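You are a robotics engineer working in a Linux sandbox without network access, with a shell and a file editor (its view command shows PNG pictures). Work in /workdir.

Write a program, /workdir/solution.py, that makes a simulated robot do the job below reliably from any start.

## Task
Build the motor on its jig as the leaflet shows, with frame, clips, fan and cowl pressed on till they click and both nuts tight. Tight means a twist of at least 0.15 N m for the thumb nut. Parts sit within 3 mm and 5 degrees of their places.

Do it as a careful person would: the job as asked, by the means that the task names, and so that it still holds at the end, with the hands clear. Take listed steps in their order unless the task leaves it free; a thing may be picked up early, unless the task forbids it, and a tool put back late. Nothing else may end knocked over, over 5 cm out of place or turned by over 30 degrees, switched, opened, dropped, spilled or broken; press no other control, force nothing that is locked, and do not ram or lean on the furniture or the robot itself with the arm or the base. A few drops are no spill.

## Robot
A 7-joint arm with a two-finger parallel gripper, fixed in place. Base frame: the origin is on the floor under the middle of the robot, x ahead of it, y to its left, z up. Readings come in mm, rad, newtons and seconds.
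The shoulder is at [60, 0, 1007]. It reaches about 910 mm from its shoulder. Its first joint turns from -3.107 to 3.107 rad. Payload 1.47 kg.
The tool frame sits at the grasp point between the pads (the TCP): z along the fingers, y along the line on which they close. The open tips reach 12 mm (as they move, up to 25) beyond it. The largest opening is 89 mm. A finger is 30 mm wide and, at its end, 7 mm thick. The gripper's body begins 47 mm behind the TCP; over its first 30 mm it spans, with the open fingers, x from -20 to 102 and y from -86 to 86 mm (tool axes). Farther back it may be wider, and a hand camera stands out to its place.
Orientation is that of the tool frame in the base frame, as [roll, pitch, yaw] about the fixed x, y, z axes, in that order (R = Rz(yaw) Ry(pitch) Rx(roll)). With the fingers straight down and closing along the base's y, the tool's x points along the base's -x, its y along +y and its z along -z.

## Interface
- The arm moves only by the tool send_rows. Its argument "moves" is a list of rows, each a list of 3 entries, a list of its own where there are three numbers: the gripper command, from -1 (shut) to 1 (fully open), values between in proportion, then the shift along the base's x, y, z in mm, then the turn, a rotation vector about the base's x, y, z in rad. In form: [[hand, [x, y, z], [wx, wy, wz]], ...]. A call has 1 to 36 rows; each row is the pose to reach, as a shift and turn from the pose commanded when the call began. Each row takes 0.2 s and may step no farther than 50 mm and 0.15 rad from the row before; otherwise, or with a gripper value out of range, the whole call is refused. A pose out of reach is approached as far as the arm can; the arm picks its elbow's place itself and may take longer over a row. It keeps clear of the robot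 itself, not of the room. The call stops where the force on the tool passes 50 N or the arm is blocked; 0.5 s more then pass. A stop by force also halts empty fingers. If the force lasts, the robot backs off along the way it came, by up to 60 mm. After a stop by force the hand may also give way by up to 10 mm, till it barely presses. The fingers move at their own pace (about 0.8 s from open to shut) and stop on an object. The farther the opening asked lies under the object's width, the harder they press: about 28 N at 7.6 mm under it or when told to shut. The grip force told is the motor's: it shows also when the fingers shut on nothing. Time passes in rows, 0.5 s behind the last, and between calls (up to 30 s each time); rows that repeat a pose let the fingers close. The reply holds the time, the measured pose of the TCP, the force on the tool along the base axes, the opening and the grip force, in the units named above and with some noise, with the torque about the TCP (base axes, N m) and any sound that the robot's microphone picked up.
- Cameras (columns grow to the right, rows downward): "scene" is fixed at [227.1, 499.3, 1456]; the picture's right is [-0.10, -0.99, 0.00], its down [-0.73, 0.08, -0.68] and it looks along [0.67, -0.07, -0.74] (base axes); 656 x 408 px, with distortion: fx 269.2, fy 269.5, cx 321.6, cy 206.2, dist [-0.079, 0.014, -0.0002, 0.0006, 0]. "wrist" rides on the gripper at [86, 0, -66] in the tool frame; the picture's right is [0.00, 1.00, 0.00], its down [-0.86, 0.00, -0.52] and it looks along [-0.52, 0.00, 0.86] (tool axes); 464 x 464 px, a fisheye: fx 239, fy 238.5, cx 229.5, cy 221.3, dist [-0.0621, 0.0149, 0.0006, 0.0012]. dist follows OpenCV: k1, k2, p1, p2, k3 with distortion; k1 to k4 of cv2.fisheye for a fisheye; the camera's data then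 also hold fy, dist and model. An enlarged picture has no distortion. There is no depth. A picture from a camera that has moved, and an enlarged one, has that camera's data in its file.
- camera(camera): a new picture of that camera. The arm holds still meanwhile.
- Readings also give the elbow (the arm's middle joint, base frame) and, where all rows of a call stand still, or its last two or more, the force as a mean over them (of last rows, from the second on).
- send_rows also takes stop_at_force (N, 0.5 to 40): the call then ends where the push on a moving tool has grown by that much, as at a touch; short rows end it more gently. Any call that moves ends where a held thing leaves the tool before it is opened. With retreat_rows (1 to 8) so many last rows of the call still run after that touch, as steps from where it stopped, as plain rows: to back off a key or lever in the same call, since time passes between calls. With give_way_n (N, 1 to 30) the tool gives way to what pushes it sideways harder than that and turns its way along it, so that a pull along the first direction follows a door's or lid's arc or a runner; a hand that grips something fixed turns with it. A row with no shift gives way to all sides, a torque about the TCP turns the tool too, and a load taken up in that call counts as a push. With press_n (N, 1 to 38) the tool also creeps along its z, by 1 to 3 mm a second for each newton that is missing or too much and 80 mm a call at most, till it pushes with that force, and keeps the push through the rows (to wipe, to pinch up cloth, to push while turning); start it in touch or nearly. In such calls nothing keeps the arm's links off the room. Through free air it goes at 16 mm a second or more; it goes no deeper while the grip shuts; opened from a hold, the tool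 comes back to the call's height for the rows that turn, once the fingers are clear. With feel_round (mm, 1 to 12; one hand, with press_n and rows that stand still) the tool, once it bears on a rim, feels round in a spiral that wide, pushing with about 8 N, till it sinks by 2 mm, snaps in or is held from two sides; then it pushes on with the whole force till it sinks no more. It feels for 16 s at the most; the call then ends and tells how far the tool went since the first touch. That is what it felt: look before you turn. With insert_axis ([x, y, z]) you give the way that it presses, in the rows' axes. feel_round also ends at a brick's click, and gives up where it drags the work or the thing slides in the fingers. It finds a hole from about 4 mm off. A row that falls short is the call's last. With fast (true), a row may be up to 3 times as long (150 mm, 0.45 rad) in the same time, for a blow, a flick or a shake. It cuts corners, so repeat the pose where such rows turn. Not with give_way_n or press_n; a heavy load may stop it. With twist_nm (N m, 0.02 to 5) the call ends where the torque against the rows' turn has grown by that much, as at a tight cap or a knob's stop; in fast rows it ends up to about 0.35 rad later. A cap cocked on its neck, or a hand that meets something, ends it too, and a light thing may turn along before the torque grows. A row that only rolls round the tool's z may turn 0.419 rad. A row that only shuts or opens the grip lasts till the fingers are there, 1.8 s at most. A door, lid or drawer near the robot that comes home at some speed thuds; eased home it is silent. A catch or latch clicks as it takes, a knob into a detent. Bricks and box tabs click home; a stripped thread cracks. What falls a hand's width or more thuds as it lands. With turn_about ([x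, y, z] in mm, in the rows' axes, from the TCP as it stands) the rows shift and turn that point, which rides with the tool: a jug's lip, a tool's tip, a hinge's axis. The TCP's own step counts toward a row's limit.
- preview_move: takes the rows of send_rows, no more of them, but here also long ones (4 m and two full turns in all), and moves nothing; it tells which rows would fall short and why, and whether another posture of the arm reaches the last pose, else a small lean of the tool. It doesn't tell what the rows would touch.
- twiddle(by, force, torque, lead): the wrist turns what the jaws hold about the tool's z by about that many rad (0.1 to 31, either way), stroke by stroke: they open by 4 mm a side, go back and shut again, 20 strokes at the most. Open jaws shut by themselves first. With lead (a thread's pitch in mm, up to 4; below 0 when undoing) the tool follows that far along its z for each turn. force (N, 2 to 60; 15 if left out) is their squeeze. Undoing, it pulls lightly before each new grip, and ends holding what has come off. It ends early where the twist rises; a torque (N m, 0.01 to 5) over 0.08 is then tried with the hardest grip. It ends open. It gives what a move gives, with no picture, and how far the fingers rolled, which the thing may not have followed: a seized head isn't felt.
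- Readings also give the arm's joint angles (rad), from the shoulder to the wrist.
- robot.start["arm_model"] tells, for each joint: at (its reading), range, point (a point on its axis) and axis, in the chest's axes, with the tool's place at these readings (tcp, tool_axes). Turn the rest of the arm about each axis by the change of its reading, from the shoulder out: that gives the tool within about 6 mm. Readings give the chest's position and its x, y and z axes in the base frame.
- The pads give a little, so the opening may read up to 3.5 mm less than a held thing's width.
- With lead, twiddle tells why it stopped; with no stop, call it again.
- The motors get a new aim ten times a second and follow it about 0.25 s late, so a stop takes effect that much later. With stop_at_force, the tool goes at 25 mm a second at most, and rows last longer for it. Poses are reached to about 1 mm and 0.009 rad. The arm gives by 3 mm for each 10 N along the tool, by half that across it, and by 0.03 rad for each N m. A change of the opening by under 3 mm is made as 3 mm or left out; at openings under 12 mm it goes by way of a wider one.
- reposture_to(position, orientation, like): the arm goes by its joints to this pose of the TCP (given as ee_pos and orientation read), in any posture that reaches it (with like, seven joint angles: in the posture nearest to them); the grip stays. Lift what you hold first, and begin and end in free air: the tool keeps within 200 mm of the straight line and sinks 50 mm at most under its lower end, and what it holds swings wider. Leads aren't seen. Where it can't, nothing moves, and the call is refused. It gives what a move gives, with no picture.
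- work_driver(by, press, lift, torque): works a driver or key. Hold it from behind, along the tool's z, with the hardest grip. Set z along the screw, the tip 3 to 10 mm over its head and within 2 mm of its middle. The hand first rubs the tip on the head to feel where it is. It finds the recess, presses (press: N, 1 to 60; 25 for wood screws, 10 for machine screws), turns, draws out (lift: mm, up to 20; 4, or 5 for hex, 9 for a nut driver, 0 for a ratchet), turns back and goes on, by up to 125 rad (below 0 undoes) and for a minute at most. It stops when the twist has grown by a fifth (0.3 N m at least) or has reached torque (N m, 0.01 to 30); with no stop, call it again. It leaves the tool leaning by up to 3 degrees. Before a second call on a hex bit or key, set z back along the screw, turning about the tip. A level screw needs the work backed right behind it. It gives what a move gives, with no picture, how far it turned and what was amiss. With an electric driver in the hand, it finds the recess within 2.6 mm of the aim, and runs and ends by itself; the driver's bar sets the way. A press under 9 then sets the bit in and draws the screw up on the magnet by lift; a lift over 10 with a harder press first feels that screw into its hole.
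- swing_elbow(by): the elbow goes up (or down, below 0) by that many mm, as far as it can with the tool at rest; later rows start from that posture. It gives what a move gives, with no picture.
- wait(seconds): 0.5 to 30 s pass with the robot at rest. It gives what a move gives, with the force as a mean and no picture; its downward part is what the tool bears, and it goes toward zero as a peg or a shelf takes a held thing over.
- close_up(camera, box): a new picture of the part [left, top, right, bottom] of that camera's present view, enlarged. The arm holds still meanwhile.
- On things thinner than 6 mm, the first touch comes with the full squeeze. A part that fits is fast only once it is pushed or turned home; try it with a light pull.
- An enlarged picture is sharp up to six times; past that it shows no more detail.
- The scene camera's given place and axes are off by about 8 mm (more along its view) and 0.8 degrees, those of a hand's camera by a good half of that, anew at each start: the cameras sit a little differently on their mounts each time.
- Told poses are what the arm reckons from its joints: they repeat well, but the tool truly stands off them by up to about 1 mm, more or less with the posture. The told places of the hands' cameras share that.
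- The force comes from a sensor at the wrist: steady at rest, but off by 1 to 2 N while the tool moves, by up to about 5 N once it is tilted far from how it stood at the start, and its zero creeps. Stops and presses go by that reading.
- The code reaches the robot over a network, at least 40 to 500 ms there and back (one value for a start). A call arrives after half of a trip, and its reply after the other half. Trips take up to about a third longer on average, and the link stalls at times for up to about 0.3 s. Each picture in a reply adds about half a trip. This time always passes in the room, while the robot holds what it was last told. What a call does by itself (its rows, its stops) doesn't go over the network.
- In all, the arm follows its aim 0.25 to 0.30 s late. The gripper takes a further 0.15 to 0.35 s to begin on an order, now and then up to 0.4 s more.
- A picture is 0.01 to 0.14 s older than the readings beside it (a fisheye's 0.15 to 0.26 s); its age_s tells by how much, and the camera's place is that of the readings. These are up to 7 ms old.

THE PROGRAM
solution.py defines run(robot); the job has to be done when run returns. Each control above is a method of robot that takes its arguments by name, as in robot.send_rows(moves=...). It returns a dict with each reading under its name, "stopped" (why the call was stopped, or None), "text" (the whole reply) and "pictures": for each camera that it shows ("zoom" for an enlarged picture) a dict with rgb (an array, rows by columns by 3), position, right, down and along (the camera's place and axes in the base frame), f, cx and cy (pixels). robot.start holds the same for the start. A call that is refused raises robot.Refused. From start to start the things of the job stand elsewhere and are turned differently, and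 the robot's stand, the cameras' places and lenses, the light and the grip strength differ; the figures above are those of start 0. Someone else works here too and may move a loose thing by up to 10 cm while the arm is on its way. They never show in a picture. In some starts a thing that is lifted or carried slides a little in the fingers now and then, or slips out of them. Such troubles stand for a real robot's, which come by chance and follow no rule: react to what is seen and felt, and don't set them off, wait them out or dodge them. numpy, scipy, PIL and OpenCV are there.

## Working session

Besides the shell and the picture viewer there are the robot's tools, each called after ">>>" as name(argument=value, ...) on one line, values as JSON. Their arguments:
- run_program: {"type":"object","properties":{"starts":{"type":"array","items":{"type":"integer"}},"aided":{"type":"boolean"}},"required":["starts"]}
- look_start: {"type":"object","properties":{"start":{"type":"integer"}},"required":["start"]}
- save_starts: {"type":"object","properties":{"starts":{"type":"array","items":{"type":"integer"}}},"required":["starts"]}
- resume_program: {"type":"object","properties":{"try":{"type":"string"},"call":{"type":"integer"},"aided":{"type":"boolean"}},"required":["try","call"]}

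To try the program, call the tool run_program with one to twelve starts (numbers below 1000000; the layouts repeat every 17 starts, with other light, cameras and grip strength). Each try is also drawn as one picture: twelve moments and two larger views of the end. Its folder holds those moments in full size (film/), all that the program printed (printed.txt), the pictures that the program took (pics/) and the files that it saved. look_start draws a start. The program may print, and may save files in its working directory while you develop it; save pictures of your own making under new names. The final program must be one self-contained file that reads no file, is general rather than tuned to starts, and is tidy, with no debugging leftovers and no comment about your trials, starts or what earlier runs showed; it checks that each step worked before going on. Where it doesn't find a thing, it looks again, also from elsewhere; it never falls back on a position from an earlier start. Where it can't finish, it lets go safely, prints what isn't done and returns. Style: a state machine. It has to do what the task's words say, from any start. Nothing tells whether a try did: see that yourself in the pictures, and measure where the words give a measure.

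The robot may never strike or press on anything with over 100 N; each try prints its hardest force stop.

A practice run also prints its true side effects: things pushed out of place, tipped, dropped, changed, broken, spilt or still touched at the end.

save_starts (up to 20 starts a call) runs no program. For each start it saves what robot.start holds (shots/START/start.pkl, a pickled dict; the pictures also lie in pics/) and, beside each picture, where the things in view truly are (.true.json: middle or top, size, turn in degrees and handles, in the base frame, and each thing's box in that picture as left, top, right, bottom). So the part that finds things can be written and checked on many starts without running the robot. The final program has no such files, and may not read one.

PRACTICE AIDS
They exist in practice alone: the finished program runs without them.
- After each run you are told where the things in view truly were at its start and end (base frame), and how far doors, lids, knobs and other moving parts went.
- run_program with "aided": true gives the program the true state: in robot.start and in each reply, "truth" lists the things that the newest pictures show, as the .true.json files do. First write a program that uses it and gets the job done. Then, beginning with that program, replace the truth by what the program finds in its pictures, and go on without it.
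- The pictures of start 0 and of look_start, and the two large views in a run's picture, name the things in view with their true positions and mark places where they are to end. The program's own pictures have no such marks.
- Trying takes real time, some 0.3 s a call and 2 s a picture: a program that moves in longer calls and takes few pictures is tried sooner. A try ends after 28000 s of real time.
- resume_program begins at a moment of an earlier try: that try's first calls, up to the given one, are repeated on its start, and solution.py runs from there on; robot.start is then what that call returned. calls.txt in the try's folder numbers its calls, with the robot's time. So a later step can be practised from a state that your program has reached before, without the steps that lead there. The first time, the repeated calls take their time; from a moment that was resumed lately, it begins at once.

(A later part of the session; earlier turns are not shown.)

>>> run_program(starts=[2,3,4,5,6,7,8,9])

```text
start 2: the program ran to its end; ended at 358 s after 189 calls; force stops 0; side effects: none; picture: runs/021_start2/film.png
truly, at the start (base frame, mm): drive end shield middle [341.0, 290.0, 752.0], turned -25.0 degrees; small ball bearing middle [765.0, 197.0, 762.0], turned -45.0 degrees; small ball bearing middle [804.0, 158.0, 762.0], turned -45.0 degrees; curved magnet middle [272.0, 496.0, 767.0], turned -17.0 degrees; curved magnet middle [321.0, 425.0, 767.0], turned 131.0 degrees; small armature middle [400.0, 520.0, 821.0], turned -45.0 degrees; brush plate middle [861.0, 101.0, 764.0], turned -45.0 degrees; small carbon brush middle [696.0, 106.0, 747.0], turned -69.0 degrees; spacer sleeve middle [652.0, 132.0, 750.0], turned -15.0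 degrees; small carbon brush middle [604.0, 13.0, 747.0], turned -55.0 degrees; spacer sleeve middle [666.0, -86.0, 750.0], turned -35.0 degrees; fan end shield middle [459.0, 370.0, 748.0], turned -43.0 degrees; motor frame middle [599.0, 382.0, 795.0], turned -29.0 degrees; brush clip middle [629.0, 80.0, 748.0], turned -54.0 degrees; thumb nut middle [690.0, 23.0, 747.0], turned -58.0 degrees; brush clip middle [588.0, 95.0, 748.0], turned -49.0 degrees
truly, at the end (base frame, mm): drive end shield middle [594.0, 254.0, 786.0], turned -45.0 degrees; small ball bearing middle [594.0, 255.0, 786.0], turned -75.0 degrees; small ball bearing middle [804.0, 158.0, 762.0], turned -45.0 degrees; curved magnet middle [272.0, 496.0, 767.0], turned -17.0 degrees; curved magnet middle [321.0, 425.0, 767.0], turned 131.0 degrees; small armature middle [400.0, 520.0, 821.0], turned -45.0 degrees; brush plate middle [861.0, 101.0, 764.0], turned -45.0 degrees; small carbon brush middle [696.0, 106.0, 747.0], turned -69.0 degrees; spacer sleeve middle [652.0, 132.0, 750.0], turned -15.0 degrees; small carbon brush middle [604.0, 13.0, 747.0], turned -55.0 degrees; spacer sleeve middle [666.0, -86.0, 750.0], turned -35.0 degrees; fan end shield middle [459.0, 370.0, 748.0], turned -43.0 degrees; motor frame middle [646.0, 450.0, 769.0], turned -37.0 degrees; brush clip middle [629.0, 80.0, 748.0], turned -54.0 degrees; thumb nut middle [690.0, 23.0, 747.0], turned -58.0 degrees; brush clip middle [588.0, 95.0, 748.0], turned -49.0 degrees
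setback step 2 bring call 83: the frame slipped out of the fingers
setback step 2 choose call 102: no frame is to be seen within reach
setback step 2 choose call 119: no frame is to be seen within reach
setback step 2 choose call 136: no frame is to be seen within reach
setback step 2 choose call 153: no frame is to be seen within reach
setback step 2 choose call 170: no frame is to be seen within reach
setback step 2 choose call 187: no frame is to be seen within reach
Not done: frame, magnet, magnet, armature, brush plate, brush, brush, clip, clip, sleeve, sleeve, bearing, fan end shield, thumb nut, thumb nut, fan, cowl (no frame is to be seen within reach).
built 2 real 259

start 3: the program ran to its end; ended at 1132 s after 464 calls; force stops 0; side effects: none; picture: runs/021_start3/film.png
truly, at the start (base frame, mm): drive end shield middle [426.0, 229.0, 752.0], turned -41.0 degrees; small ball bearing middle [765.0, 197.0, 762.0], turned -45.0 degrees; small ball bearing middle [804.0, 158.0, 762.0], turned -45.0 degrees; curved magnet middle [326.0, 266.0, 767.0], turned -68.0 degrees; curved magnet middle [359.0, 420.0, 767.0], turned 161.0 degrees; small armature middle [400.0, 520.0, 821.0], turned -45.0 degrees; brush plate middle [861.0, 101.0, 764.0], turned -45.0 degrees; small carbon brush middle [534.0, 86.0, 747.0], turned -41.0 degrees; spacer sleeve middle [696.0, 100.0, 750.0], turned -44.0 degrees; small carbon brush middle [643.0, 14.0, 747.0], turned -69.0 degrees; spacer sleeve middle [668.0, -13.0, 750.0], turned -73.0 degrees; fan end shield middle [488.0, 404.0, 748.0], turned -44.0 degrees; motor frame middle [605.0, 408.0, 795.0], turned -38.0 degrees; brush clip middle [541.0, 174.0, 748.0], turned -55.0 degrees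; thumb nut middle [700.0, 26.0, 747.0], turned -47.0 degrees; brush clip middle [612.0, 103.0, 748.0], turned -71.0 degrees
truly, at the end (base frame, mm): drive end shield middle [595.0, 254.0, 786.0], turned -46.0 degrees; brush plate middle [595.0, 254.0, 850.0], turned -46.0 degrees; fan end shield middle [595.0, 254.0, 878.0], turned -46.0 degrees; motor frame middle [595.0, 254.0, 839.0], turned -46.0 degrees; thumb nut middle [565.0, 286.0, 889.0], turned -116.0 degrees; thumb nut middle [624.0, 223.0, 889.0], turned -36.0 degrees; cooling fan middle [595.0, 255.0, 891.0], turned -76.0 degrees; fan cowl middle [595.0, 254.0, 894.0], turned -98.0 degrees; leaflet middle [706.0, 552.0, 873.0], turned -52.0 degrees
The motor is built.
built 19 real 912

start 4: the program ran to its end; ended at 296 s after 150 calls; force stops 0; side effects: none; picture: runs/021_start4/film.png
truly, at the start (base frame, mm): drive end shield middle [442.0, 211.0, 752.0], turned -15.0 degrees; small ball bearing middle [765.0, 197.0, 762.0], turned -45.0 degrees; small ball bearing middle [804.0, 158.0, 762.0], turned -45.0 degrees; curved magnet middle [271.0, 309.0, 767.0], turned -33.0 degrees; curved magnet middle [334.0, 466.0, 767.0], turned 160.0 degrees; small armature middle [400.0, 520.0, 821.0], turned -45.0 degrees; brush plate middle [861.0, 101.0, 764.0], turned -45.0 degrees; small carbon brush middle [596.0, 40.0, 747.0], turned -40.0 degrees; spacer sleeve middle [630.0, -24.0, 750.0], turned -65.0 degrees; small carbon brush middle [600.0, 6.0, 747.0], turned -47.0 degrees; spacer sleeve middle [717.0, -113.0, 750.0], turned -24.0 degrees; fan end shield middle [420.0, 392.0, 748.0], turned -55.0 degrees; motor frame middle [563.0, 416.0, 795.0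], turned -68.0 degrees; brush clip middle [492.0, 105.0, 748.0], turned -34.0 degrees; thumb nut middle [678.0, 15.0, 747.0], turned -36.0 degrees; brush clip middle [540.0, 68.0, 748.0], turned -55.0 degrees
truly, at the end (base frame, mm): drive end shield middle [595.0, 255.0, 786.0], turned -45.0 degrees; small ball bearing middle [595.0, 255.0, 786.0], turned -75.0 degrees; small ball bearing middle [804.0, 158.0, 762.0], turned -45.0 degrees; curved magnet middle [271.0, 309.0, 767.0], turned -33.0 degrees; curved magnet middle [334.0, 466.0, 767.0], turned 160.0 degrees; small armature middle [400.0, 520.0, 821.0], turned -45.0 degrees; brush plate middle [861.0, 101.0, 764.0], turned -45.0 degrees; small carbon brush middle [596.0, 40.0, 747.0], turned -40.0 degrees; spacer sleeve middle [630.0, -24.0, 750.0], turned -65.0 degrees; small carbon brush middle [600.0, 6.0, 747.0], turned -47.0 degrees; spacer sleeve middle [717.0, -113.0, 750.0], turned -24.0 degrees; fan end shield middle [420.0, 392.0, 748.0], turned -55.0 degrees; motor frame middle [595.0, 255.0, 839.0], turned 135.0 degrees; brush clip middle [492.0, 105.0, 748.0], turned -34.0 degrees; thumb nut middle [678.0, 15.0, 747.0], turned -36.0 degrees; brush clip middle [540.0, 68.0, 748.0], turned -55.0 degrees
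setback step 3 approach call 102: the magnet is not where it was
setback step 3 approach call 107: the magnet is not where it was
setback step 3 approach call 112: the magnet is not where it was
setback step 3 approach call 117: the magnet is not where it was
setback step 3 approach call 122: the magnet is not where it was
setback step 3 approach call 143: the magnet is not where it was
setback step 3 approach call 148: the magnet is not where it was
Not done: magnet, magnet, armature, brush plate, brush, brush, clip, clip, sleeve, sleeve, bearing, fan end shield, thumb nut, thumb nut, fan, cowl (the magnet is not where it was).
built 3 real 210

start 5: the program ran to its end; ended at 866 s after 393 calls; force stops 0; side effects: none; picture: runs/021_start5/film.png
truly, at the start (base frame, mm): drive end shield middle [337.0, 320.0, 752.0], turned -36.0 degrees; small ball bearing middle [765.0, 197.0, 762.0], turned -45.0 degrees; small ball bearing middle [804.0, 158.0, 762.0], turned -45.0 degrees; curved magnet middle [253.0, 429.0, 767.0], turned -28.0 degrees; curved magnet middle [396.0, 421.0, 767.0], turned 131.0 degrees; small armature middle [400.0, 520.0, 821.0], turned -45.0 degrees; brush plate middle [861.0, 101.0, 764.0], turned -45.0 degrees; small carbon brush middle [653.0, 110.0, 747.0], turned -28.0 degrees; spacer sleeve middle [695.0, 115.0, 750.0], turned -43.0 degrees; small carbon brush middle [569.0, 54.0, 747.0], turned -13.0 degrees; spacer sleeve middle [829.0, -35.0, 750.0], turned -81.0 degrees; fan end shield middle [460.0, 348.0, 748.0], turned -39.0 degrees; motor frame middle [526.0, 434.0, 795.0], turned -59.0 degrees; brush clip middle [634.0, 144.0, 748.0], turned -54.0 degrees; thumb nut middle [693.0, 1.0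, 747.0], turned -57.0 degrees; brush clip middle [679.0, 179.0, 748.0], turned -69.0 degrees
truly, at the end (base frame, mm): drive end shield middle [593.0, 255.0, 786.0], turned -46.0 degrees; small ball bearing middle [804.0, 158.0, 762.0], turned -45.0 degrees; small armature middle [593.0, 255.0, 827.0], turned -91.0 degrees; brush plate middle [593.0, 255.0, 850.0], turned -46.0 degrees; small carbon brush middle [579.0, 242.0, 857.0], turned -46.0 degrees; spacer sleeve middle [678.0, 157.0, 747.0], turned -90.0 degrees; small carbon brush middle [606.0, 267.0, 857.0], turned -47.0 degrees; spacer sleeve middle [622.0, 224.0, 860.0], turned -127.0 degrees; fan end shield middle [460.0, 348.0, 748.0], turned -39.0 degrees; motor frame middle [593.0, 255.0, 839.0], turned 134.0 degrees; brush clip middle [578.0, 241.0, 859.0], turned -47.0 degrees; thumb nut middle [693.0, 1.0, 747.0], turned -57.0 degrees; brush clip middle [607.0, 269.0, 859.0], turned -47.0 degrees; thumb nut middle [778.0, -71.0, 747.0], turned -44.0 degrees; cooling fan middle [558.0, 123.0, 747.0], turned -78.0 degrees; fan cowl middle [751.0, 52.0, 752.0], turned -75.0 degrees
setback step 3 pick call 107: the magnet did not come up with the fingers
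setback step 10 approach call 254: the clip is not where it was
setback step 11 bring call 288: the sleeve slipped out of the fingers
setback step 12 choose call 326: no sleeve is to be seen within reach
setback step 12 insert call 358: the sleeve does not go in
setback step 12 insert call 365: the sleeve does not go in
setback step 12 insert call 371: the sleeve does not go in
setback step 12 insert call 377: the sleeve does not go in
setback step 12 insert call 383: the sleeve does not go in
setback step 12 insert call 389: the sleeve does not go in
Not done: sleeve, bearing, fan end shield, thumb nut, thumb nut, fan, cowl (the sleeve does not go in).
built 12 real 600

start 6: the program ran to its end; ended at 1197 s after 482 calls; force stops 0; side effects: none; picture: runs/021_start6/film.png
truly, at the start (base frame, mm): drive end shield middle [361.0, 283.0, 752.0], turned -51.0 degrees; small ball bearing middle [765.0, 197.0, 762.0], turned -45.0 degrees; small ball bearing middle [804.0, 158.0, 762.0], turned -45.0 degrees; curved magnet middle [263.0, 474.0, 767.0], turned -46.0 degrees; curved magnet middle [280.0, 360.0, 767.0], turned 147.0 degrees; small armature middle [400.0, 520.0, 821.0], turned -45.0 degrees; brush plate middle [861.0, 101.0, 764.0], turned -45.0 degrees; small carbon brush middle [499.0, 112.0, 747.0], turned -43.0 degrees; spacer sleeve middle [620.0, -35.0, 750.0], turned -56.0 degrees; small carbon brush middle [509.0, 80.0, 747.0], turned -41.0 degrees; spacer sleeve middle [687.0, -86.0, 750.0], turned -38.0 degrees; fan end shield middle [447.0, 365.0, 748.0], turned -75.0 degrees; motor frame middle [586.0, 412.0, 795.0], turned -30.0 degrees; brush clip middle [690.0, 150.0, 748.0], turned -24.0 degrees; thumb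 nut middle [705.0, -10.0, 747.0], turned -27.0 degrees; brush clip middle [569.0, 66.0, 748.0], turned -65.0 degrees
truly, at the end (base frame, mm): drive end shield middle [593.0, 255.0, 786.0], turned 135.0 degrees; brush plate middle [593.0, 255.0, 850.0], turned -45.0 degrees; fan end shield middle [593.0, 255.0, 878.0], turned 135.0 degrees; motor frame middle [593.0, 255.0, 839.0], turned -45.0 degrees; thumb nut middle [624.0, 225.0, 889.0], turned -100.0 degrees; thumb nut middle [563.0, 286.0, 889.0], turned -41.0 degrees; cooling fan middle [594.0, 255.0, 891.0], turned -84.0 degrees; fan cowl middle [593.0, 255.0, 894.0], turned -98.0 degrees; leaflet middle [853.0, 428.0, 873.0], turned -56.0 degrees
setback step 5 pick call 146: the armature did not come up with the fingers
The motor is built.
built 19 real 950

start 7: the program ran to its end; ended at 711 s after 367 calls; force stops 0; side effects: none; picture: runs/021_start7/film.png
truly, at the start (base frame, mm): drive end shield middle [391.0, 266.0, 752.0], turned -33.0 degrees; small ball bearing middle [765.0, 197.0, 762.0], turned -45.0 degrees; small ball bearing middle [804.0, 158.0, 762.0], turned -45.0 degrees; curved magnet middle [257.0, 388.0, 767.0], turned -16.0 degrees; curved magnet middle [352.0, 459.0, 767.0], turned 134.0 degrees; small armature middle [400.0, 520.0, 821.0], turned -45.0 degrees; brush plate middle [861.0, 101.0, 764.0], turned -45.0 degrees; small carbon brush middle [502.0, 149.0, 747.0], turned -84.0 degrees; spacer sleeve middle [650.0, -18.0, 750.0], turned -62.0 degrees; small carbon brush middle [571.0, 46.0, 747.0], turned -47.0 degrees; spacer sleeve middle [666.0, -88.0, 750.0], turned -40.0 degrees; fan end shield middle [419.0, 380.0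, 748.0], turned -32.0 degrees; motor frame middle [507.0, 448.0, 795.0], turned -29.0 degrees; brush clip middle [612.0, 105.0, 748.0], turned -7.0 degrees; thumb nut middle [707.0, 21.0, 747.0], turned -52.0 degrees; brush clip middle [658.0, 34.0, 748.0], turned -26.0 degrees
truly, at the end (base frame, mm): drive end shield middle [595.0, 255.0, 786.0], turned -46.0 degrees; small ball bearing middle [804.0, 158.0, 762.0], turned -45.0 degrees; small armature middle [595.0, 255.0, 827.0], turned -90.0 degrees; brush plate middle [595.0, 255.0, 850.0], turned -45.0 degrees; small carbon brush middle [582.0, 242.0, 857.0], turned -45.0 degrees; spacer sleeve middle [650.0, -18.0, 750.0], turned -62.0 degrees; small carbon brush middle [607.0, 268.0, 857.0], turned -46.0 degrees; spacer sleeve middle [666.0, -88.0, 750.0], turned -40.0 degrees; fan end shield middle [419.0, 380.0, 748.0], turned -32.0 degrees; motor frame middle [595.0, 255.0, 839.0], turned -45.0 degrees; brush clip middle [589.0, -32.0, 748.0], turned -9.0 degrees; thumb nut middle [707.0, 21.0, 747.0], turned -52.0 degrees; brush clip middle [610.0, 269.0, 859.0], turned -45.0 degrees; thumb nut middle [822.0, 15.0, 747.0], turned -23.0 degrees; cooling fan middle [660.0, 130.0, 747.0], turned -48.0 degrees; fan cowl middle [766.0, 69.0, 752.0], turned -45.0 degrees
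setback step 10 bring call 261: the clip slipped out of the fingers
setback step 10 choose call 280: no clip is to be seen within reach
setback step 10 choose call 297: no clip is to be seen within reach
setback step 10 choose call 314: no clip is to be seen within reach
setback step 10 choose call 331: no clip is to be seen within reach
setback step 10 choose call 348: no clip is to be seen within reach
setback step 10 choose call 365: no clip is to be seen within reach
Not done: clip, sleeve, sleeve, bearing, fan end shield, thumb nut, thumb nut, fan, cowl (no clip is to be seen within reach).
built 10 real 441

start 8: the program ran to its end; ended at 935 s after 441 calls; force stops 0; side effects: none; picture: runs/021_start8/film.png
truly, at the start (base frame, mm): drive end shield middle [346.0, 308.0, 752.0], turned -31.0 degrees; small ball bearing middle [765.0, 197.0, 762.0], turned -45.0 degrees; small ball bearing middle [804.0, 158.0, 762.0], turned -45.0 degrees; curved magnet middle [222.0, 390.0, 767.0], turned -47.0 degrees; curved magnet middle [383.0, 431.0, 767.0], turned 116.0 degrees; small armature middle [400.0, 520.0, 821.0], turned -45.0 degrees; brush plate middle [861.0, 101.0, 764.0], turned -45.0 degrees; small carbon brush middle [525.0, 115.0, 747.0], turned -61.0 degrees; spacer sleeve middle [714.0, 64.0, 750.0], turned -37.0 degrees; small carbon brush middle [618.0, 17.0, 747.0], turned -51.0 degrees; spacer sleeve middle [755.0, -33.0, 750.0], turned -19.0 degrees; fan end shield middle [456.0, 363.0, 748.0], turned -47.0 degrees; motor frame middle [606.0, 403.0, 795.0], turned -36.0 degrees; brush clip middle [479.0, 102.0, 748.0], turned -51.0 degrees; thumb nut middle [702.0, 9.0, 747.0], turned -55.0 degrees; brush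 clip middle [570.0, 90.0, 748.0], turned -11.0 degrees
truly, at the end (base frame, mm): drive end shield middle [595.0, 254.0, 786.0], turned -46.0 degrees; small armature middle [595.0, 255.0, 827.0], turned -92.0 degrees; brush plate middle [595.0, 254.0, 850.0], turned -46.0 degrees; fan end shield middle [595.0, 254.0, 878.0], turned -46.0 degrees; motor frame middle [595.0, 254.0, 839.0], turned -46.0 degrees; thumb nut middle [624.0, 223.0, 889.0], turned -125.0 degrees; thumb nut middle [859.0, -5.0, 747.0], turned -25.0 degrees; cooling fan middle [715.0, 270.0, 747.0], turned -57.0 degrees; fan cowl middle [782.0, 30.0, 752.0], turned -47.0 degrees; blue plug middle [943.0, -117.0, 747.0], turned 45.0 degrees; red plug middle [909.0, -151.0, 747.0], turned 45.0 degrees; black plug middle [977.0, -83.0, 747.0], turned 45.0 degrees; green plug middle [875.0, -185.0, 747.0], turned 45.0 degrees; yellow plug middle [841.0, -219.0, 747.0], turned 45.0 degrees
setback step 9 approach call 221: the clip is not where it was
setback step 16 pick call 402: the fingers met something on their way to the thumb nut
setback step 16 pick call 408: the fingers met something on their way to the thumb nut
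setback step 16 pick call 415: the fingers met something on their way to the thumb nut
setback step 16 pick call 421: the fingers met something on their way to the thumb nut
setback step 16 pick call 427: the fingers met something on their way to the thumb nut
setback step 16 pick call 433: the fingers met something on their way to the thumb nut
setback step 16 pick call 439: the fingers met something on their way to the thumb nut
Not done: thumb nut, fan, cowl (the fingers met something on their way to the thumb nut).
built 16 real 647

start 9: the program ran to its end; ended at 1374 s after 476 calls; force stops 0; side effects: none; picture: runs/021_start9/film.png
truly, at the start (base frame, mm): drive end shield middle [400.0, 240.0, 752.0], turned -32.0 degrees; small ball bearing middle [765.0, 197.0, 762.0], turned -45.0 degrees; small ball bearing middle [804.0, 158.0, 762.0], turned -45.0 degrees; curved magnet middle [288.0, 321.0, 767.0], turned -28.0 degrees; curved magnet middle [295.0, 417.0, 767.0], turned 134.0 degrees; small armature middle [400.0, 520.0, 821.0], turned -45.0 degrees; brush plate middle [861.0, 101.0, 764.0], turned -45.0 degrees; small carbon brush middle [656.0, 117.0, 747.0], turned -54.0 degrees; spacer sleeve middle [661.0, -37.0, 750.0], turned -67.0 degrees; small carbon brush middle [591.0, -11.0, 747.0], turned -13.0 degrees; spacer sleeve middle [732.0, -97.0, 750.0], turned -51.0 degrees; fan end shield middle [477.0, 364.0, 748.0], turned -25.0 degrees; motor frame middle [607.0, 378.0, 795.0], turned -36.0 degrees; brush clip middle [577.0, 68.0, 748.0], turned -40.0 degrees; thumb nut middle [713.0, 20.0, 747.0], turned -46.0 degrees; brush clip middle [704.0, 90.0, 748.0], turned -29.0 degrees
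truly, at the end (base frame, mm): drive end shield middle [594.0, 255.0, 786.0], turned -46.0 degrees; brush plate middle [594.0, 254.0, 850.0], turned -45.0 degrees; fan end shield middle [594.0, 255.0, 878.0], turned 135.0 degrees; motor frame middle [594.0, 255.0, 839.0], turned -45.0 degrees; thumb nut middle [624.0, 224.0, 889.0], turned -116.0 degrees; thumb nut middle [564.0, 286.0, 889.0], turned -27.0 degrees; cooling fan middle [594.0, 255.0, 891.0], turned -78.0 degrees; fan cowl middle [594.0, 255.0, 894.0], turned -93.0 degrees; leaflet middle [754.0, 521.0, 873.0], turned -45.0 degrees
The motor is built.
built 19 real 991
```

```bash
cd /workdir
for s in 2 5 6 7; do echo "--- $s"; grep -B3 -E "SETBACK (bring|pick)" runs/021_start$s/log.txt | grep -E "^   #" | cut -c1-150; done; echo "--- 8";  grep -B7 -m1 -E "SETBACK pick" runs/021_start8/log.txt | cut -c1-150; python3 dev/sm.py 021_start4 021_start9 | cut -c1-120; python3 dev/sm.py 021 | grep -E "^---|SLID|FEEL" | grep -v "clip.*SLID(.\?0\.[0-9],.\?0\.[0-9],.\?0\.[0-9];.\?[01],[23],.\?[01])" | cut -c1-150
```

```text
--- 2
   #82 2  t179 p[-87.5  93.7  48.8] F[ 0.1  0.4 -5.1] w58.1
   #83 16  t181 p[-75.7  69.6  64.1] F[0.3 0.  0.5] w0.0 stopped in row 5: the held thing left the tool; the commanded pose is now the measured one
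--- 5
   #105 8 {'stop': 6} t224 p[-365.1 -117.9   30.1] F[ 0.  -0.1 -0.3] w26.8
   #106 2  t226 p[-365.1 -117.9   30.2] F[-0.1 -0.4 -0.2] w13.2
   #107 2  t227 p[-365.2 -118.1   45.6] F[-0.6 -0.3  1.5] w0.0 stopped in row 2: the held thing left the tool; the commanded pose is now the measured 
   #287 2  t581 p[170.4 -28.2  10.6] F[-0.2 -0.6 -0.8] w14.8
   #288 26  t583 p[102.6 -16.3  82. ] F[-0.1 -0.3 -0.8] w0.0 stopped in row 9: the held thing left the tool; the commanded pose is now the measured on
--- 6
   #144 16 {'stop': 6} t276 p[-324.1   49.8   93.5] F[ 0.  -0.1  0.2] w33.5
   #145 2  t278 p[-324.1   49.8   93.5] F[0.2 0.  0.2] w20.0
   #146 6  t279 p[-324.5   49.4  124.4] F[-0.1 -0.5 -4. ] w10.0 stopped in row 5: the held thing left the tool; the commanded pose is now the measured
--- 7
   #260 2  t528 p[120.8 -95.6   9.5] F[ 0.1  0.2 -0.1] w19.2
   #261 24  t530 p[103.5 -91.1  84.2] F[-0.1 -0.1 -0.2] w0.0 stopped in row 5: the held thing left the tool; the commanded pose is now the measured on
--- 8
   grasp at [851.06  -3.98 766.41] wrist -15 tilt 20 room 18
== 16 thumb nut approach call 398 real 619
   #399 16  t858 p[356.2  -5.6  17.5] F[ 0.3  0.  -0.4] w37.6
   fit 0400_2_thumbnut s0.99 n93 J[371.17   3.75 -33.73] yaw-150.0 up[-0.01 -0.01]
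   #401 5  t860 p[356.3  -5.3  17.9] F[ 0.1  0.2 -0.5] w37.6
== 16 thumb nut pick call 401 real 621
   #402 8 {'stop': 6} t862 p[364.5  -0.5  -5.4] F[-0.1  0.4  0.9] w37.6 stopped in row 7:
!! SETBACK pick the fingers met something on their way to the thumb nut
--- 021_start4
 0 drive e #36 t0 r25 a.98 b.88 b.86 | c.90 (0.2,0.1,-0.6) u0
 1 bearing #55 t6 r7 a.99 b.00 b.94 | c.99 (0.2,0.0,7.2) u0
 2 frame   #74 t0 r4 a.86 b.76 b.76 b.93 PRESS snap | c.77 (0.5,0.6,9.4) u0
 3 magnet  #100 t0 r15 a.20 !!approach SEARCH
 3 magnet  #105 t0 r15 a.27 !!approach SEARCH
 3 magnet  #110 t0 r15 a.28 !!approach SEARCH
 3 magnet  #115 t0 r15 a.19 !!approach SEARCH
 3 magnet  #120 t0 r15 a.26 !!approach SEARCH SURVEY
 3 magnet  #141 t0 r15 a.15 !!approach SEARCH
 3 magnet  #146 t0 r15 a.26 !!approach
--- 021_start9
 0 drive e #36 t0 r40 a.96 b.81 b.81 b.88 | c.77 (0.3,0.4,-0.3) u0
 1 bearing #55 t4 r7 a.98 b.00 b.84 | c.99 (-0.0,0.7,7.5) u0
 2 frame   #75 t0 r0 a.80 b.71 b.71 b.90 PRESS snap | c.72 (0.6,0.5,9.8) u0
 3 magnet  #99 t0 r33 a.81 b.83 b.83 b.72 | c.89 (0.2,0.7,13.7) u0
 4 magnet  #122 t0 r75 a.82 b.73 b.81 b.72 SLID(-1.5,-0.3,0.2;0,0,5) | c.76 (0.6,-0.2,13.9) u0
 5 armatur #144 t0 r52 a.80 b.80 b.80 b.78 | c.52 (0.2,0.6,-20.5) u0
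 6 brush p #163 t26 r1 a.78 b.71 b.72 b.70 | c.77 (0.5,0.6,69.5) u0
 7 brush   #182 t0 r9 a.88 b.00 b.83 | c.76 (0.8,17.6,75.8) u2
 8 brush   #202 t0 r26 a.90 b.83 b.81 b.78 | c.69 (1.1,-18.4,77.0) u1
 9 clip    #222 t0 r22 a.77 b.00 b.80 SLID(-0.0,-0.2,0.4;0,2,-0) PRESS snap | c.94 (0.5,20.9,75.4) u1
10 clip    #246 t0 r3 a.77 b.92 b.80 SLID(0.2,-0.1,0.5;0,3,-0) FEEL[-0.9,-1.5,0.0] snap | c.91 (1.2,-21.0,75.7) u0
11 sleeve  #269 t0 r43 a.00 b.95 b.79 | c.94 (43.2,-0.2,75.4) u0
12 sleeve  #291 t0 r18 a.92 b.99 b.77 | c.99 (-42.2,-0.2,75.9) u0
13 bearing #313 t12 r4 a.98 b.00 b.89 | c.76 (0.2,0.3,95.7) u0
14 fan end #333 t0 r26 a.77 b.75 b.75 b.87 | c.71 (0.9,-0.0,95.9) u0
15 thumb n #353 t0 r26 a.00 b.98 b.77 | c.72 (43.6,0.3,114.1) u0 z110.5 z108.4 z108.2
16 thumb n #391 t16 r11 a.96 b.91 b.80 | c.95 (-43.3,0.5,114.0) u0 z111.2 z108.9 z108.2
17 fan     #428 t0 r29 a.00 b.97 b.86 PRESS snap | c.00 (-0.6,0.2,109.9) u0
18 cowl    #451 t2 r25 a.96 b.81 b.81 b.71 PRESS snap | c.69 (-0.3,0.2,107.9) u0
--- 021_start2
--- 021_start3
 6 brush p #160 t28 r1 a.78 b.71 b.72 b.65 FEEL[-3.3,-1.7,-0.1] | c.75 (-0.4,-1.1,69.3) u1
10 clip    #244 t0 r-9 a.93 b.35 b.94 b.73 SLID(0.7,-0.2,1.9;0,4,-0) snap | c.87 (-0.3,-20.7,74.8) u1
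11 sleeve  #266 t0 r13 a.00 b.00 b.69 FEEL[1.3,0.7,-0.3] | c.98 (43.2,0.2,75.5) u0
--- 021_start4
--- 021_start5
12 sleeve  #343 t0 r8 a.50 a.54 b.36 b.45 b.76 SLID(0.2,-0.1,0.6;-0,3,-0) FEEL[-0.5,-1.2,-0.2] !!insert b.46 b.38 b.60 FEEL[-0.2,0.8,-0.2] !!insert b.
--- 021_start6
 3 magnet  #97 t0 r37 a.89 b.87 b.79 FEEL[0.2,-0.1,-31.7] | c.87 (0.7,-0.5,13.1) u0
10 clip    #248 t0 r6 a.77 b.06 b.00 b.78 SLID(1.9,-0.2,2.4;-0,4,0) FEEL[-3.5,0.3,-5.1] PRESS snap | c.98 (0.1,-21.0,75.6) u0
12 sleeve  #294 t0 r32 a.97 b.00 b.67 FEEL[0.7,1.9,-0.2] | c.96 (-44.1,0.9,75.6) u0
14 fan end #333 t0 r28 a.81 b.45 b.46 b.83 SLID(0.2,0.1,0.9;0,0,-1) FEEL[-0.3,-0.1,-23.2] | c.80 (-0.9,-0.5,95.7) u0
--- 021_start7
--- 021_start8
 3 magnet  #98 t0 r55 a.87 b.78 b.81 b.72 SLID(-0.1,-0.1,0.4;0,-0,2) | c.96 (0.5,1.1,14.0) u0
--- 021_start9
 4 magnet  #122 t0 r75 a.82 b.73 b.81 b.72 SLID(-1.5,-0.3,0.2;0,0,5) | c.76 (0.6,-0.2,13.9) u0
```

```bash
cd /workdir; wc -l src/*.py; cat src/a_geom.py src/b_shapes.py
```

```text
   85 src/a_geom.py
  290 src/b_shapes.py
  319 src/c_vision.py
  181 src/d_hand.py
   50 src/e_steps.py
  449 src/f_job.py
 1374 total
"""Builds the leaflet's small motor on its jig.

The hand camera is calibrated on the jig, the bench is searched for the parts, and a state machine
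takes each part through find, pick, carry, fit and check. Parts are located by fitting their edges
to close-ups. Lengths are in mm and angles in rad; poses are 4 x 4 matrices in the base frame.
"""
from dataclasses import dataclass
from functools import cached_property
from itertools import product

import cv2
import numpy as np
from scipy.ndimage import maximum_filter1d
from scipy.optimize import least_squares
from scipy.spatial import cKDTree
from scipy.spatial.transform import Rotation

PI = np.pi
DEG = PI / 180


class Trouble(Exception):
    """Something did not go as it should; the message says what."""


# ------------------------------------------------------------------------------------------ poses

def pose(position=(0, 0, 0), yaw=0.0, lean=(0, 0, 0)):
    """The pose at a position, turned by the rotation vector lean and then by yaw about the vertical."""
    out = np.eye(4)
    out[:3, :3] = (Rotation.from_rotvec([0, 0, yaw]) * Rotation.from_rotvec(lean)).as_matrix()
    out[:3, 3] = position
    return out


def shift(x=0.0, y=0.0, z=0.0):
    return pose((x, y, z))


def inverse(frame):
    return np.linalg.inv(frame)


def carry(frame, points):
    """Points of a frame, in the frame that it is given in."""
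    return np.asarray(points, float) @ frame[:3, :3].T + frame[:3, 3]


def turn_of(matrix):
    return Rotation.from_matrix(matrix[:3, :3]).as_rotvec()


def yaw_of(frame):
    return np.arctan2(frame[1, 0], frame[0, 0])


def tilt_of(frame):
    return np.arccos(np.clip(frame[2, 2], -1, 1))


def wrap(angle, period=2 * PI):
    return (angle + period / 2) % period - period / 2


def heading(angle):
    return np.array([np.cos(angle), np.sin(angle), 0.0])


def gap(first, second):
    """The level distance between two poses."""
    return np.linalg.norm(first[:2, 3] - second[:2, 3])


def upright(frame):
    return pose(frame[:3, 3], yaw_of(frame))


FINGERS_DOWN = np.diag([1.0, -1.0, -1.0, 1.0])


def tool_pose(position, yaw, tilt=0.0):
    """The tool with its camera's side towards yaw; with tilt the fingers point that way as well."""
    return pose(position, yaw, (0, -tilt, 0)) @ FINGERS_DOWN


# ----------------------------------------------------------------------------------------- shapes
# An outline is a function that gives the signed distance from it, below zero inside.

def disc(radius, x0=0.0, y0=0.0):
    return lambda x, y: np.hypot(x - x0, y - y0) - radius


def box(length, width, x0=0.0, y0=0.0):
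    return lambda x, y: np.maximum(abs(x - x0) - length / 2, abs(y - y0) - width / 2)


def wedge(half_angle):
    """A sector about the y axis."""
    return lambda x, y: abs(x) * np.cos(half_angle) - y * np.sin(half_angle)


def mirrored(outline):
    return lambda x, y: outline(abs(x), abs(y))


def joined(*outlines):
    return lambda x, y: np.min([outline(x, y) for outline in outlines], axis=0)


def common(*outlines):
    return lambda x, y: np.max([outline(x, y) for outline in outlines], axis=0)


def without(outline, *holes):
    return lambda x, y: np.maximum(outline(x, y), -joined(*holes)(x, y))


def ring(outer, inner):
    return without(disc(outer), disc(inner))


STUD = 43.0                     # from the motor's axis to each stud
FLANK = np.arcsin(18 / STUD)    # slant of a flange's flat sides


def flange(x, y):
    """The lozenge of the end shields and the brush plate."""
    x, y = abs(x), abs(y)
    along = x * np.cos(FLANK) - y * np.sin(FLANK)
    flat = x * np.sin(FLANK) + y * np.cos(FLANK) - 29
    end = np.where(along > STUD * np.cos(FLANK), np.hypot(x - STUD, y) - 11, flat)
    return np.where(along < 0, np.hypot(x, y) - 29, end)


def normals(outline, points, step=0.01):
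    x, y = points.T
    slope = np.c_[outline(x + step, y) - outline(x - step, y), outline(x, y + step) - outline(x, y - step)]
    return slope / np.maximum(np.linalg.norm(slope, axis=1, keepdims=True), 1e-9)


class Prism:
    """An outline drawn out from foot to top. Its top rim, its sides and its base may show as clean edges."""

    def __init__(self, outline, foot, top, rim=True, sides=False, base=False, reach=60):
        self.outline, self.foot, self.top, self.shows_sides = outline, foot, top, sides
        self.levels = [top] * rim + [foot] * base
        self.loops = []
        if rim or sides or base:
            grid = np.arange(-reach, reach, 0.2)
            inside = (outline(*np.meshgrid(grid, grid)) < 0).astype(np.uint8)
            for contour in cv2.findContours(inside, cv2.RETR_LIST, cv2.CHAIN_APPROX_NONE)[0]:
                points = grid[contour[:, 0]]
                for _ in range(2):
                    points = points - normals(outline, points) * outline(*points.T)[:, None]
                self.loops.append((points, normals(outline, points)))

    def rim(self):
        """Points and directions along its level edges, away from corners."""
        edges = [np.zeros((0, 6))]
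        for (points, normal), height in product(self.loops, self.levels):
            smooth = (np.roll(normal, 5, 0) * np.roll(normal, -5, 0)).sum(1) > 0.6
            keep = np.flatnonzero(smooth)[::int(np.clip(len(points) / 60, 3, 12))]
            level = np.zeros(len(keep))
            edges.append(np.c_[points[keep], level + height, -normal[keep, 1], normal[keep, 0], level])
        return np.vstack(edges)

    def silhouette(self, eye):
        """Points and directions along the upright edges that bound it as seen from eye."""
        edges = [np.zeros((0, 6))]
        heights = np.arange(self.foot + 1.2, self.top - 1, 1.5)
        for points, normal in self.loops if self.shows_sides else ():
            sight = points - eye[:2]
            facing = (normal * sight).sum(1) < 0
            for index in np.flatnonzero(facing != np.roll(facing, 1)):
                edges.append(np.array([[*points[index], z, 0, 0, 1] for z in heights]).reshape(-1, 6))
        return np.vstack(edges)


class Shape:
    """A thing's prisms. The one with index face is its most telling top face, and paint is that face's colour.

    It looks the same after a turn by period (0 for a round thing).
    """

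    def __init__(self, name, prisms, paint=None, period=0.0, face=0):
        self.name, self.prisms, self.paint, self.period = name, prisms, paint, period
        self.face = prisms[face]
        self.height = max(prism.top for prism in prisms)
        self.rims = np.vstack([prism.rim() for prism in prisms])
        self.radius = max([np.linalg.norm(points, axis=1).max() for p in prisms for points, _ in p.loops] or [0])

    def holds(self, points, margin=0.0):
        """Which of the points (in its own frame) lie inside it, grown by the margin."""
        inside = np.zeros(points.shape[:-1], bool)
        for prism in self.prisms:
            level = (points[..., 2] > prism.foot - margin) & (points[..., 2] < prism.top + margin)
            inside[level] |= prism.outline(points[level][:, 0], points[level][:, 1]) < margin
        return inside

    def hides(self, points, eye):
        """Which of the points it hides from the eye, all in its own frame."""
        rays = eye - points
        start = 0.8 / np.linalg.norm(rays, axis=1)
        hidden = np.zeros(len(points), bool)
        for prism in self.prisms:
            ends = (np.array([[prism.foot + 0.15], [prism.top - 0.15]]) - points[:, 2]) / (rays[:, 2] + 1e-9)
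            low, high = np.maximum(ends.min(0), start), np.minimum(ends.max(0), 1.0)
            shares = np.linspace(low, high, int(np.clip(prism.top - prism.foot, 3, 40)))
            x, y = (points[:, :2] + shares[..., None] * rays[:, :2]).transpose(2, 0, 1)
            hidden |= (high > low) & (prism.outline(x, y) < -0.15).any(0)
        return hidden

    @cached_property
    def middle(self):
        spots = self.spots(-np.inf, 0)
        return (spots.min(0) + spots.max(0)) / 2

    @cached_property
    def cloud(self):
        """Points all over the tops of its prisms."""
        x, y = (axis.ravel() for axis in np.meshgrid(*[np.arange(-81, 82, 3.0)] * 2))
        return np.vstack([np.c_[x, y, 0 * x + prism.top][prism.outline(x, y) < 1] for prism in self.prisms])

    @cached_property
    def hull(self):
        """Points all over the tops and the feet of its prisms."""
        x, y = (axis.ravel() for axis in np.meshgrid(*[np.arange(-55, 56, 1.5)] * 2))
        return np.vstack([np.c_[x, y, 0 * x + z][prism.outline(x, y) < 0.3]
                          for prism in self.prisms for z in (prism.foot, prism.top)])

    def edges(self, eye):
        return np.vstack([self.rims] + [prism.silhouette(eye) for prism in self.prisms])

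    def spots(self, low, high):
        """Points on the plane of its face whose distance from the face's outline lies between low and high."""
        grid = np.linspace(-1, 1, 48) * (self.radius + max(high, 0))
        x, y = (axis.ravel() for axis in np.meshgrid(grid, grid))
        distance = self.face.outline(x, y)
        keep = (distance > low) & (distance < high)
        return np.c_[x[keep], y[keep], np.full(keep.sum(), self.face.top)]


@dataclass
class Paint:
    """A colour: the logarithms of red and of blue over green, and the range of brightness beside the bench's."""
    red: float
    blue: float
    spread: float
    darkest: float = 0.0
    lightest: float = 9.0


METAL = Paint(0.0, -0.01, 0.08, darkest=0.85)
PLASTIC = Paint(0.0, -0.01, 0.09)
BLACK = Paint(0.02, 0.01, 0.09, lightest=0.85)
BLUE = Paint(-0.31, 0.34, 0.17)
ORANGE = Paint(0.54, -0.52, 0.17)
COPPER = Paint(0.38, -0.28, 0.2)
BRASS = Paint(0.23, -0.7, 0.18)
BROWN = Paint(0.33, -0.17, 0.11)
RED = Paint(0.55, -0.07, 0.2)

STUD_HOLES = mirrored(disc(3.5, STUD))
LUGS = joined(disc(29), mirrored(disc(10, STUD)), box(2 * STUD, 16))

JIG = Shape("jig", [
    Prism(box(155.4, 103.6), -34, -25.3, reach=85),
    Prism(joined(ring(25.9, 9), mirrored(disc(7.8, STUD))), -25.3, -1.3),
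    Prism(mirrored(disc(3, 33.7, 21.2)), -25, 10, rim=False)], BLACK, PI)
DRIVE_SHIELD = Shape("drive end shield", [
    Prism(without(flange, disc(6.5)), 0, 7.5, rim=False),
    Prism(without(flange, disc(13.2)), 7.5, 9.8, rim=False),
    Prism(flange, 9.7, 9.8),
    Prism(ring(24.1, 14.15), 9.8, 13.9),
    Prism(mirrored(disc(3, STUD)), 9.8, 24, rim=False)], METAL, PI, face=2)
FAN_SHIELD = Shape("fan end shield", [
    Prism(without(flange, disc(6.5), STUD_HOLES), 0, 11.9),
    Prism(ring(25.7, 23.6), 11.9, 15.7)], METAL, PI)
BEARING = Shape("bearing", [
    Prism(ring(10.7, 7.41), 7.9, 8),
    Prism(ring(13, 5.2), 0, 7.9, rim=False, sides=True)], RED)
FRAME = Shape("frame", [
    Prism(without(LUGS, disc(24.95)), 52, 59.6),
    Prism(ring(29, 25), 0, 52, rim=False, sides=True),
    Prism(mirrored(without(disc(10, STUD), disc(3.35, STUD))), 0, 7.8),
    Prism(mirrored(disc(3, STUD)), 59.6, 110, rim=False, sides=True)], BLUE, PI)
MAGNET = Shape("magnet", [
    Prism(common(ring(24.05, 18.65), wedge(53.8 * DEG)), 0, 54, base=True),
    Prism(common(ring(24.45, 18.3), wedge(55.5 * DEG)), 1, 53, rim=False, sides=True)], BLACK, 2 * PI)
ARMATURE = Shape("armature", [
    Prism(disc(17.3), 47.5, 81.2, sides=True, base=True),
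    Prism(disc(15), 81.2, 81.3),
    Prism(disc(13), 81.3, 88, rim=False),
    Prism(disc(10), 88, 109.4, sides=True),
    Prism(disc(7), 109.4, 115.5),
    Prism(disc(5), 115.5, 129.1, sides=True),
    Prism(disc(4), 129.1, 144.7, sides=True),
    Prism(disc(2.8), 144.7, 146),
    Prism(disc(5), 0, 47.5, rim=False)], COPPER, face=1)
BRUSH_PLATE = Shape("brush plate", [
    Prism(without(flange, disc(11.9), STUD_HOLES), 0, 6),
    Prism(mirrored(without(box(14, 14.6, 0, 20.3), box(10.8, 16, 0, 18))), 6, 11, rim=False)], BROWN, PI)
BRUSH = Shape("brush", [Prism(box(9.9, 14), 0, 13.7, sides=True, base=True)], BLACK, PI)
CLIP = Shape("clip", [
    Prism(box(19.2, 13.1), 14.6, 16.9),
    Prism(mirrored(box(2.1, 13.1, 8.5)), 0, 14.6, rim=False, sides=True)], ORANGE, PI)
SLEEVE = Shape("sleeve", [Prism(ring(7.47, 4.24), 0, 20)], METAL)
NUT = Shape("thumb nut", [
    Prism(ring(10.75, 3.33), 14, 15),
    Prism(ring(11.4, 3.33), 0, 14, rim=False)], BRASS)
FAN = Shape("fan", [
    Prism(ring(22.46, 20.89), 0, 13.9),
    Prism(ring(8, 4.13), 0, 14.9),
    Prism(ring(22.4, 4.2), 0, 13.4, rim=False)], PLASTIC, face=2)
COWL = Shape("cowl", [
    Prism(ring(28.8, 26.14), 0, 24),
    Prism(disc(28.7), 22, 23.9, rim=False)], BLACK, face=1)

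PEG = Shape("peg", [Prism(disc(12), 0, 27, rim=False), Prism(disc(36), 0, 12, rim=False)])
STAND = Shape("stand", [Prism(disc(17), 0, 45, rim=False), Prism(disc(40), 0, 12, rim=False)])
STORED = {BEARING: 18.0, BRUSH_PLATE: 18.0, ARMATURE: 8.0}      # how high their pegs and stand hold these over the bench


def tip_reach(width):
    """How far the finger tips stand beyond the TCP at an opening; the fingers swing on 55 mm links."""
    return np.sqrt(55 ** 2 - (width / 2 - 9) ** 2) - 29.8


def fingers(width):
    """The fingers as a shape in the tool's frame, a little oversize."""
    tip, inner = tip_reach(width), width / 2
    return Shape("fingers", [
        Prism(mirrored(box(31, 9, 0, inner + 3.7)), tip - 12, tip + 0.5, rim=False),
        Prism(mirrored(box(32, 15, 0, inner + 6.7)), tip - 30, tip - 12, rim=False),
        Prism(mirrored(box(36, 31, 0, inner + 14.5)), tip - 48, tip - 30, rim=False),
        Prism(mirrored(box(42, 46, 0, inner + 22)), -47, tip - 48, rim=False),
        Prism(box(44, 172), -150, -45, rim=False)])


CAMERA_AND_WRIST = [Prism(box(104, 70, 52), -150, -45, rim=False), Prism(box(180, 110, 15), -300, -85, rim=False)]


def clearance(tool, width, points):
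    """How near the hand comes to the points on its way down to a pose."""
    x, y, z = carry(inverse(tool), points).T
    return min(np.maximum(prism.outline(x, y), z - prism.top).min()
               for prism in fingers(width).prisms + CAMERA_AND_WRIST)


@dataclass(eq=False)
class Thing:
    """A shape somewhere, and how well the pictures bear that out (0 to 1)."""
    shape: Shape
    pose: np.ndarray
    score: float = 1.0

    @property
    def middle(self):
        """The middle of its face."""
        return carry(self.pose, self.shape.middle)

    @property
    def cloud(self):
        return carry(self.pose, self.shape.cloud)

    @property
    def bounds(self):
        """Points that a picture of it should take in."""
        rims = self.shape.rims[:, :3]
        return carry(self.pose, np.vstack([rims, rims * [1, 1, 0]]))

    def holds(self, points, margin=0.0):
        return self.shape.holds(carry(inverse(self.pose), points), margin)
```

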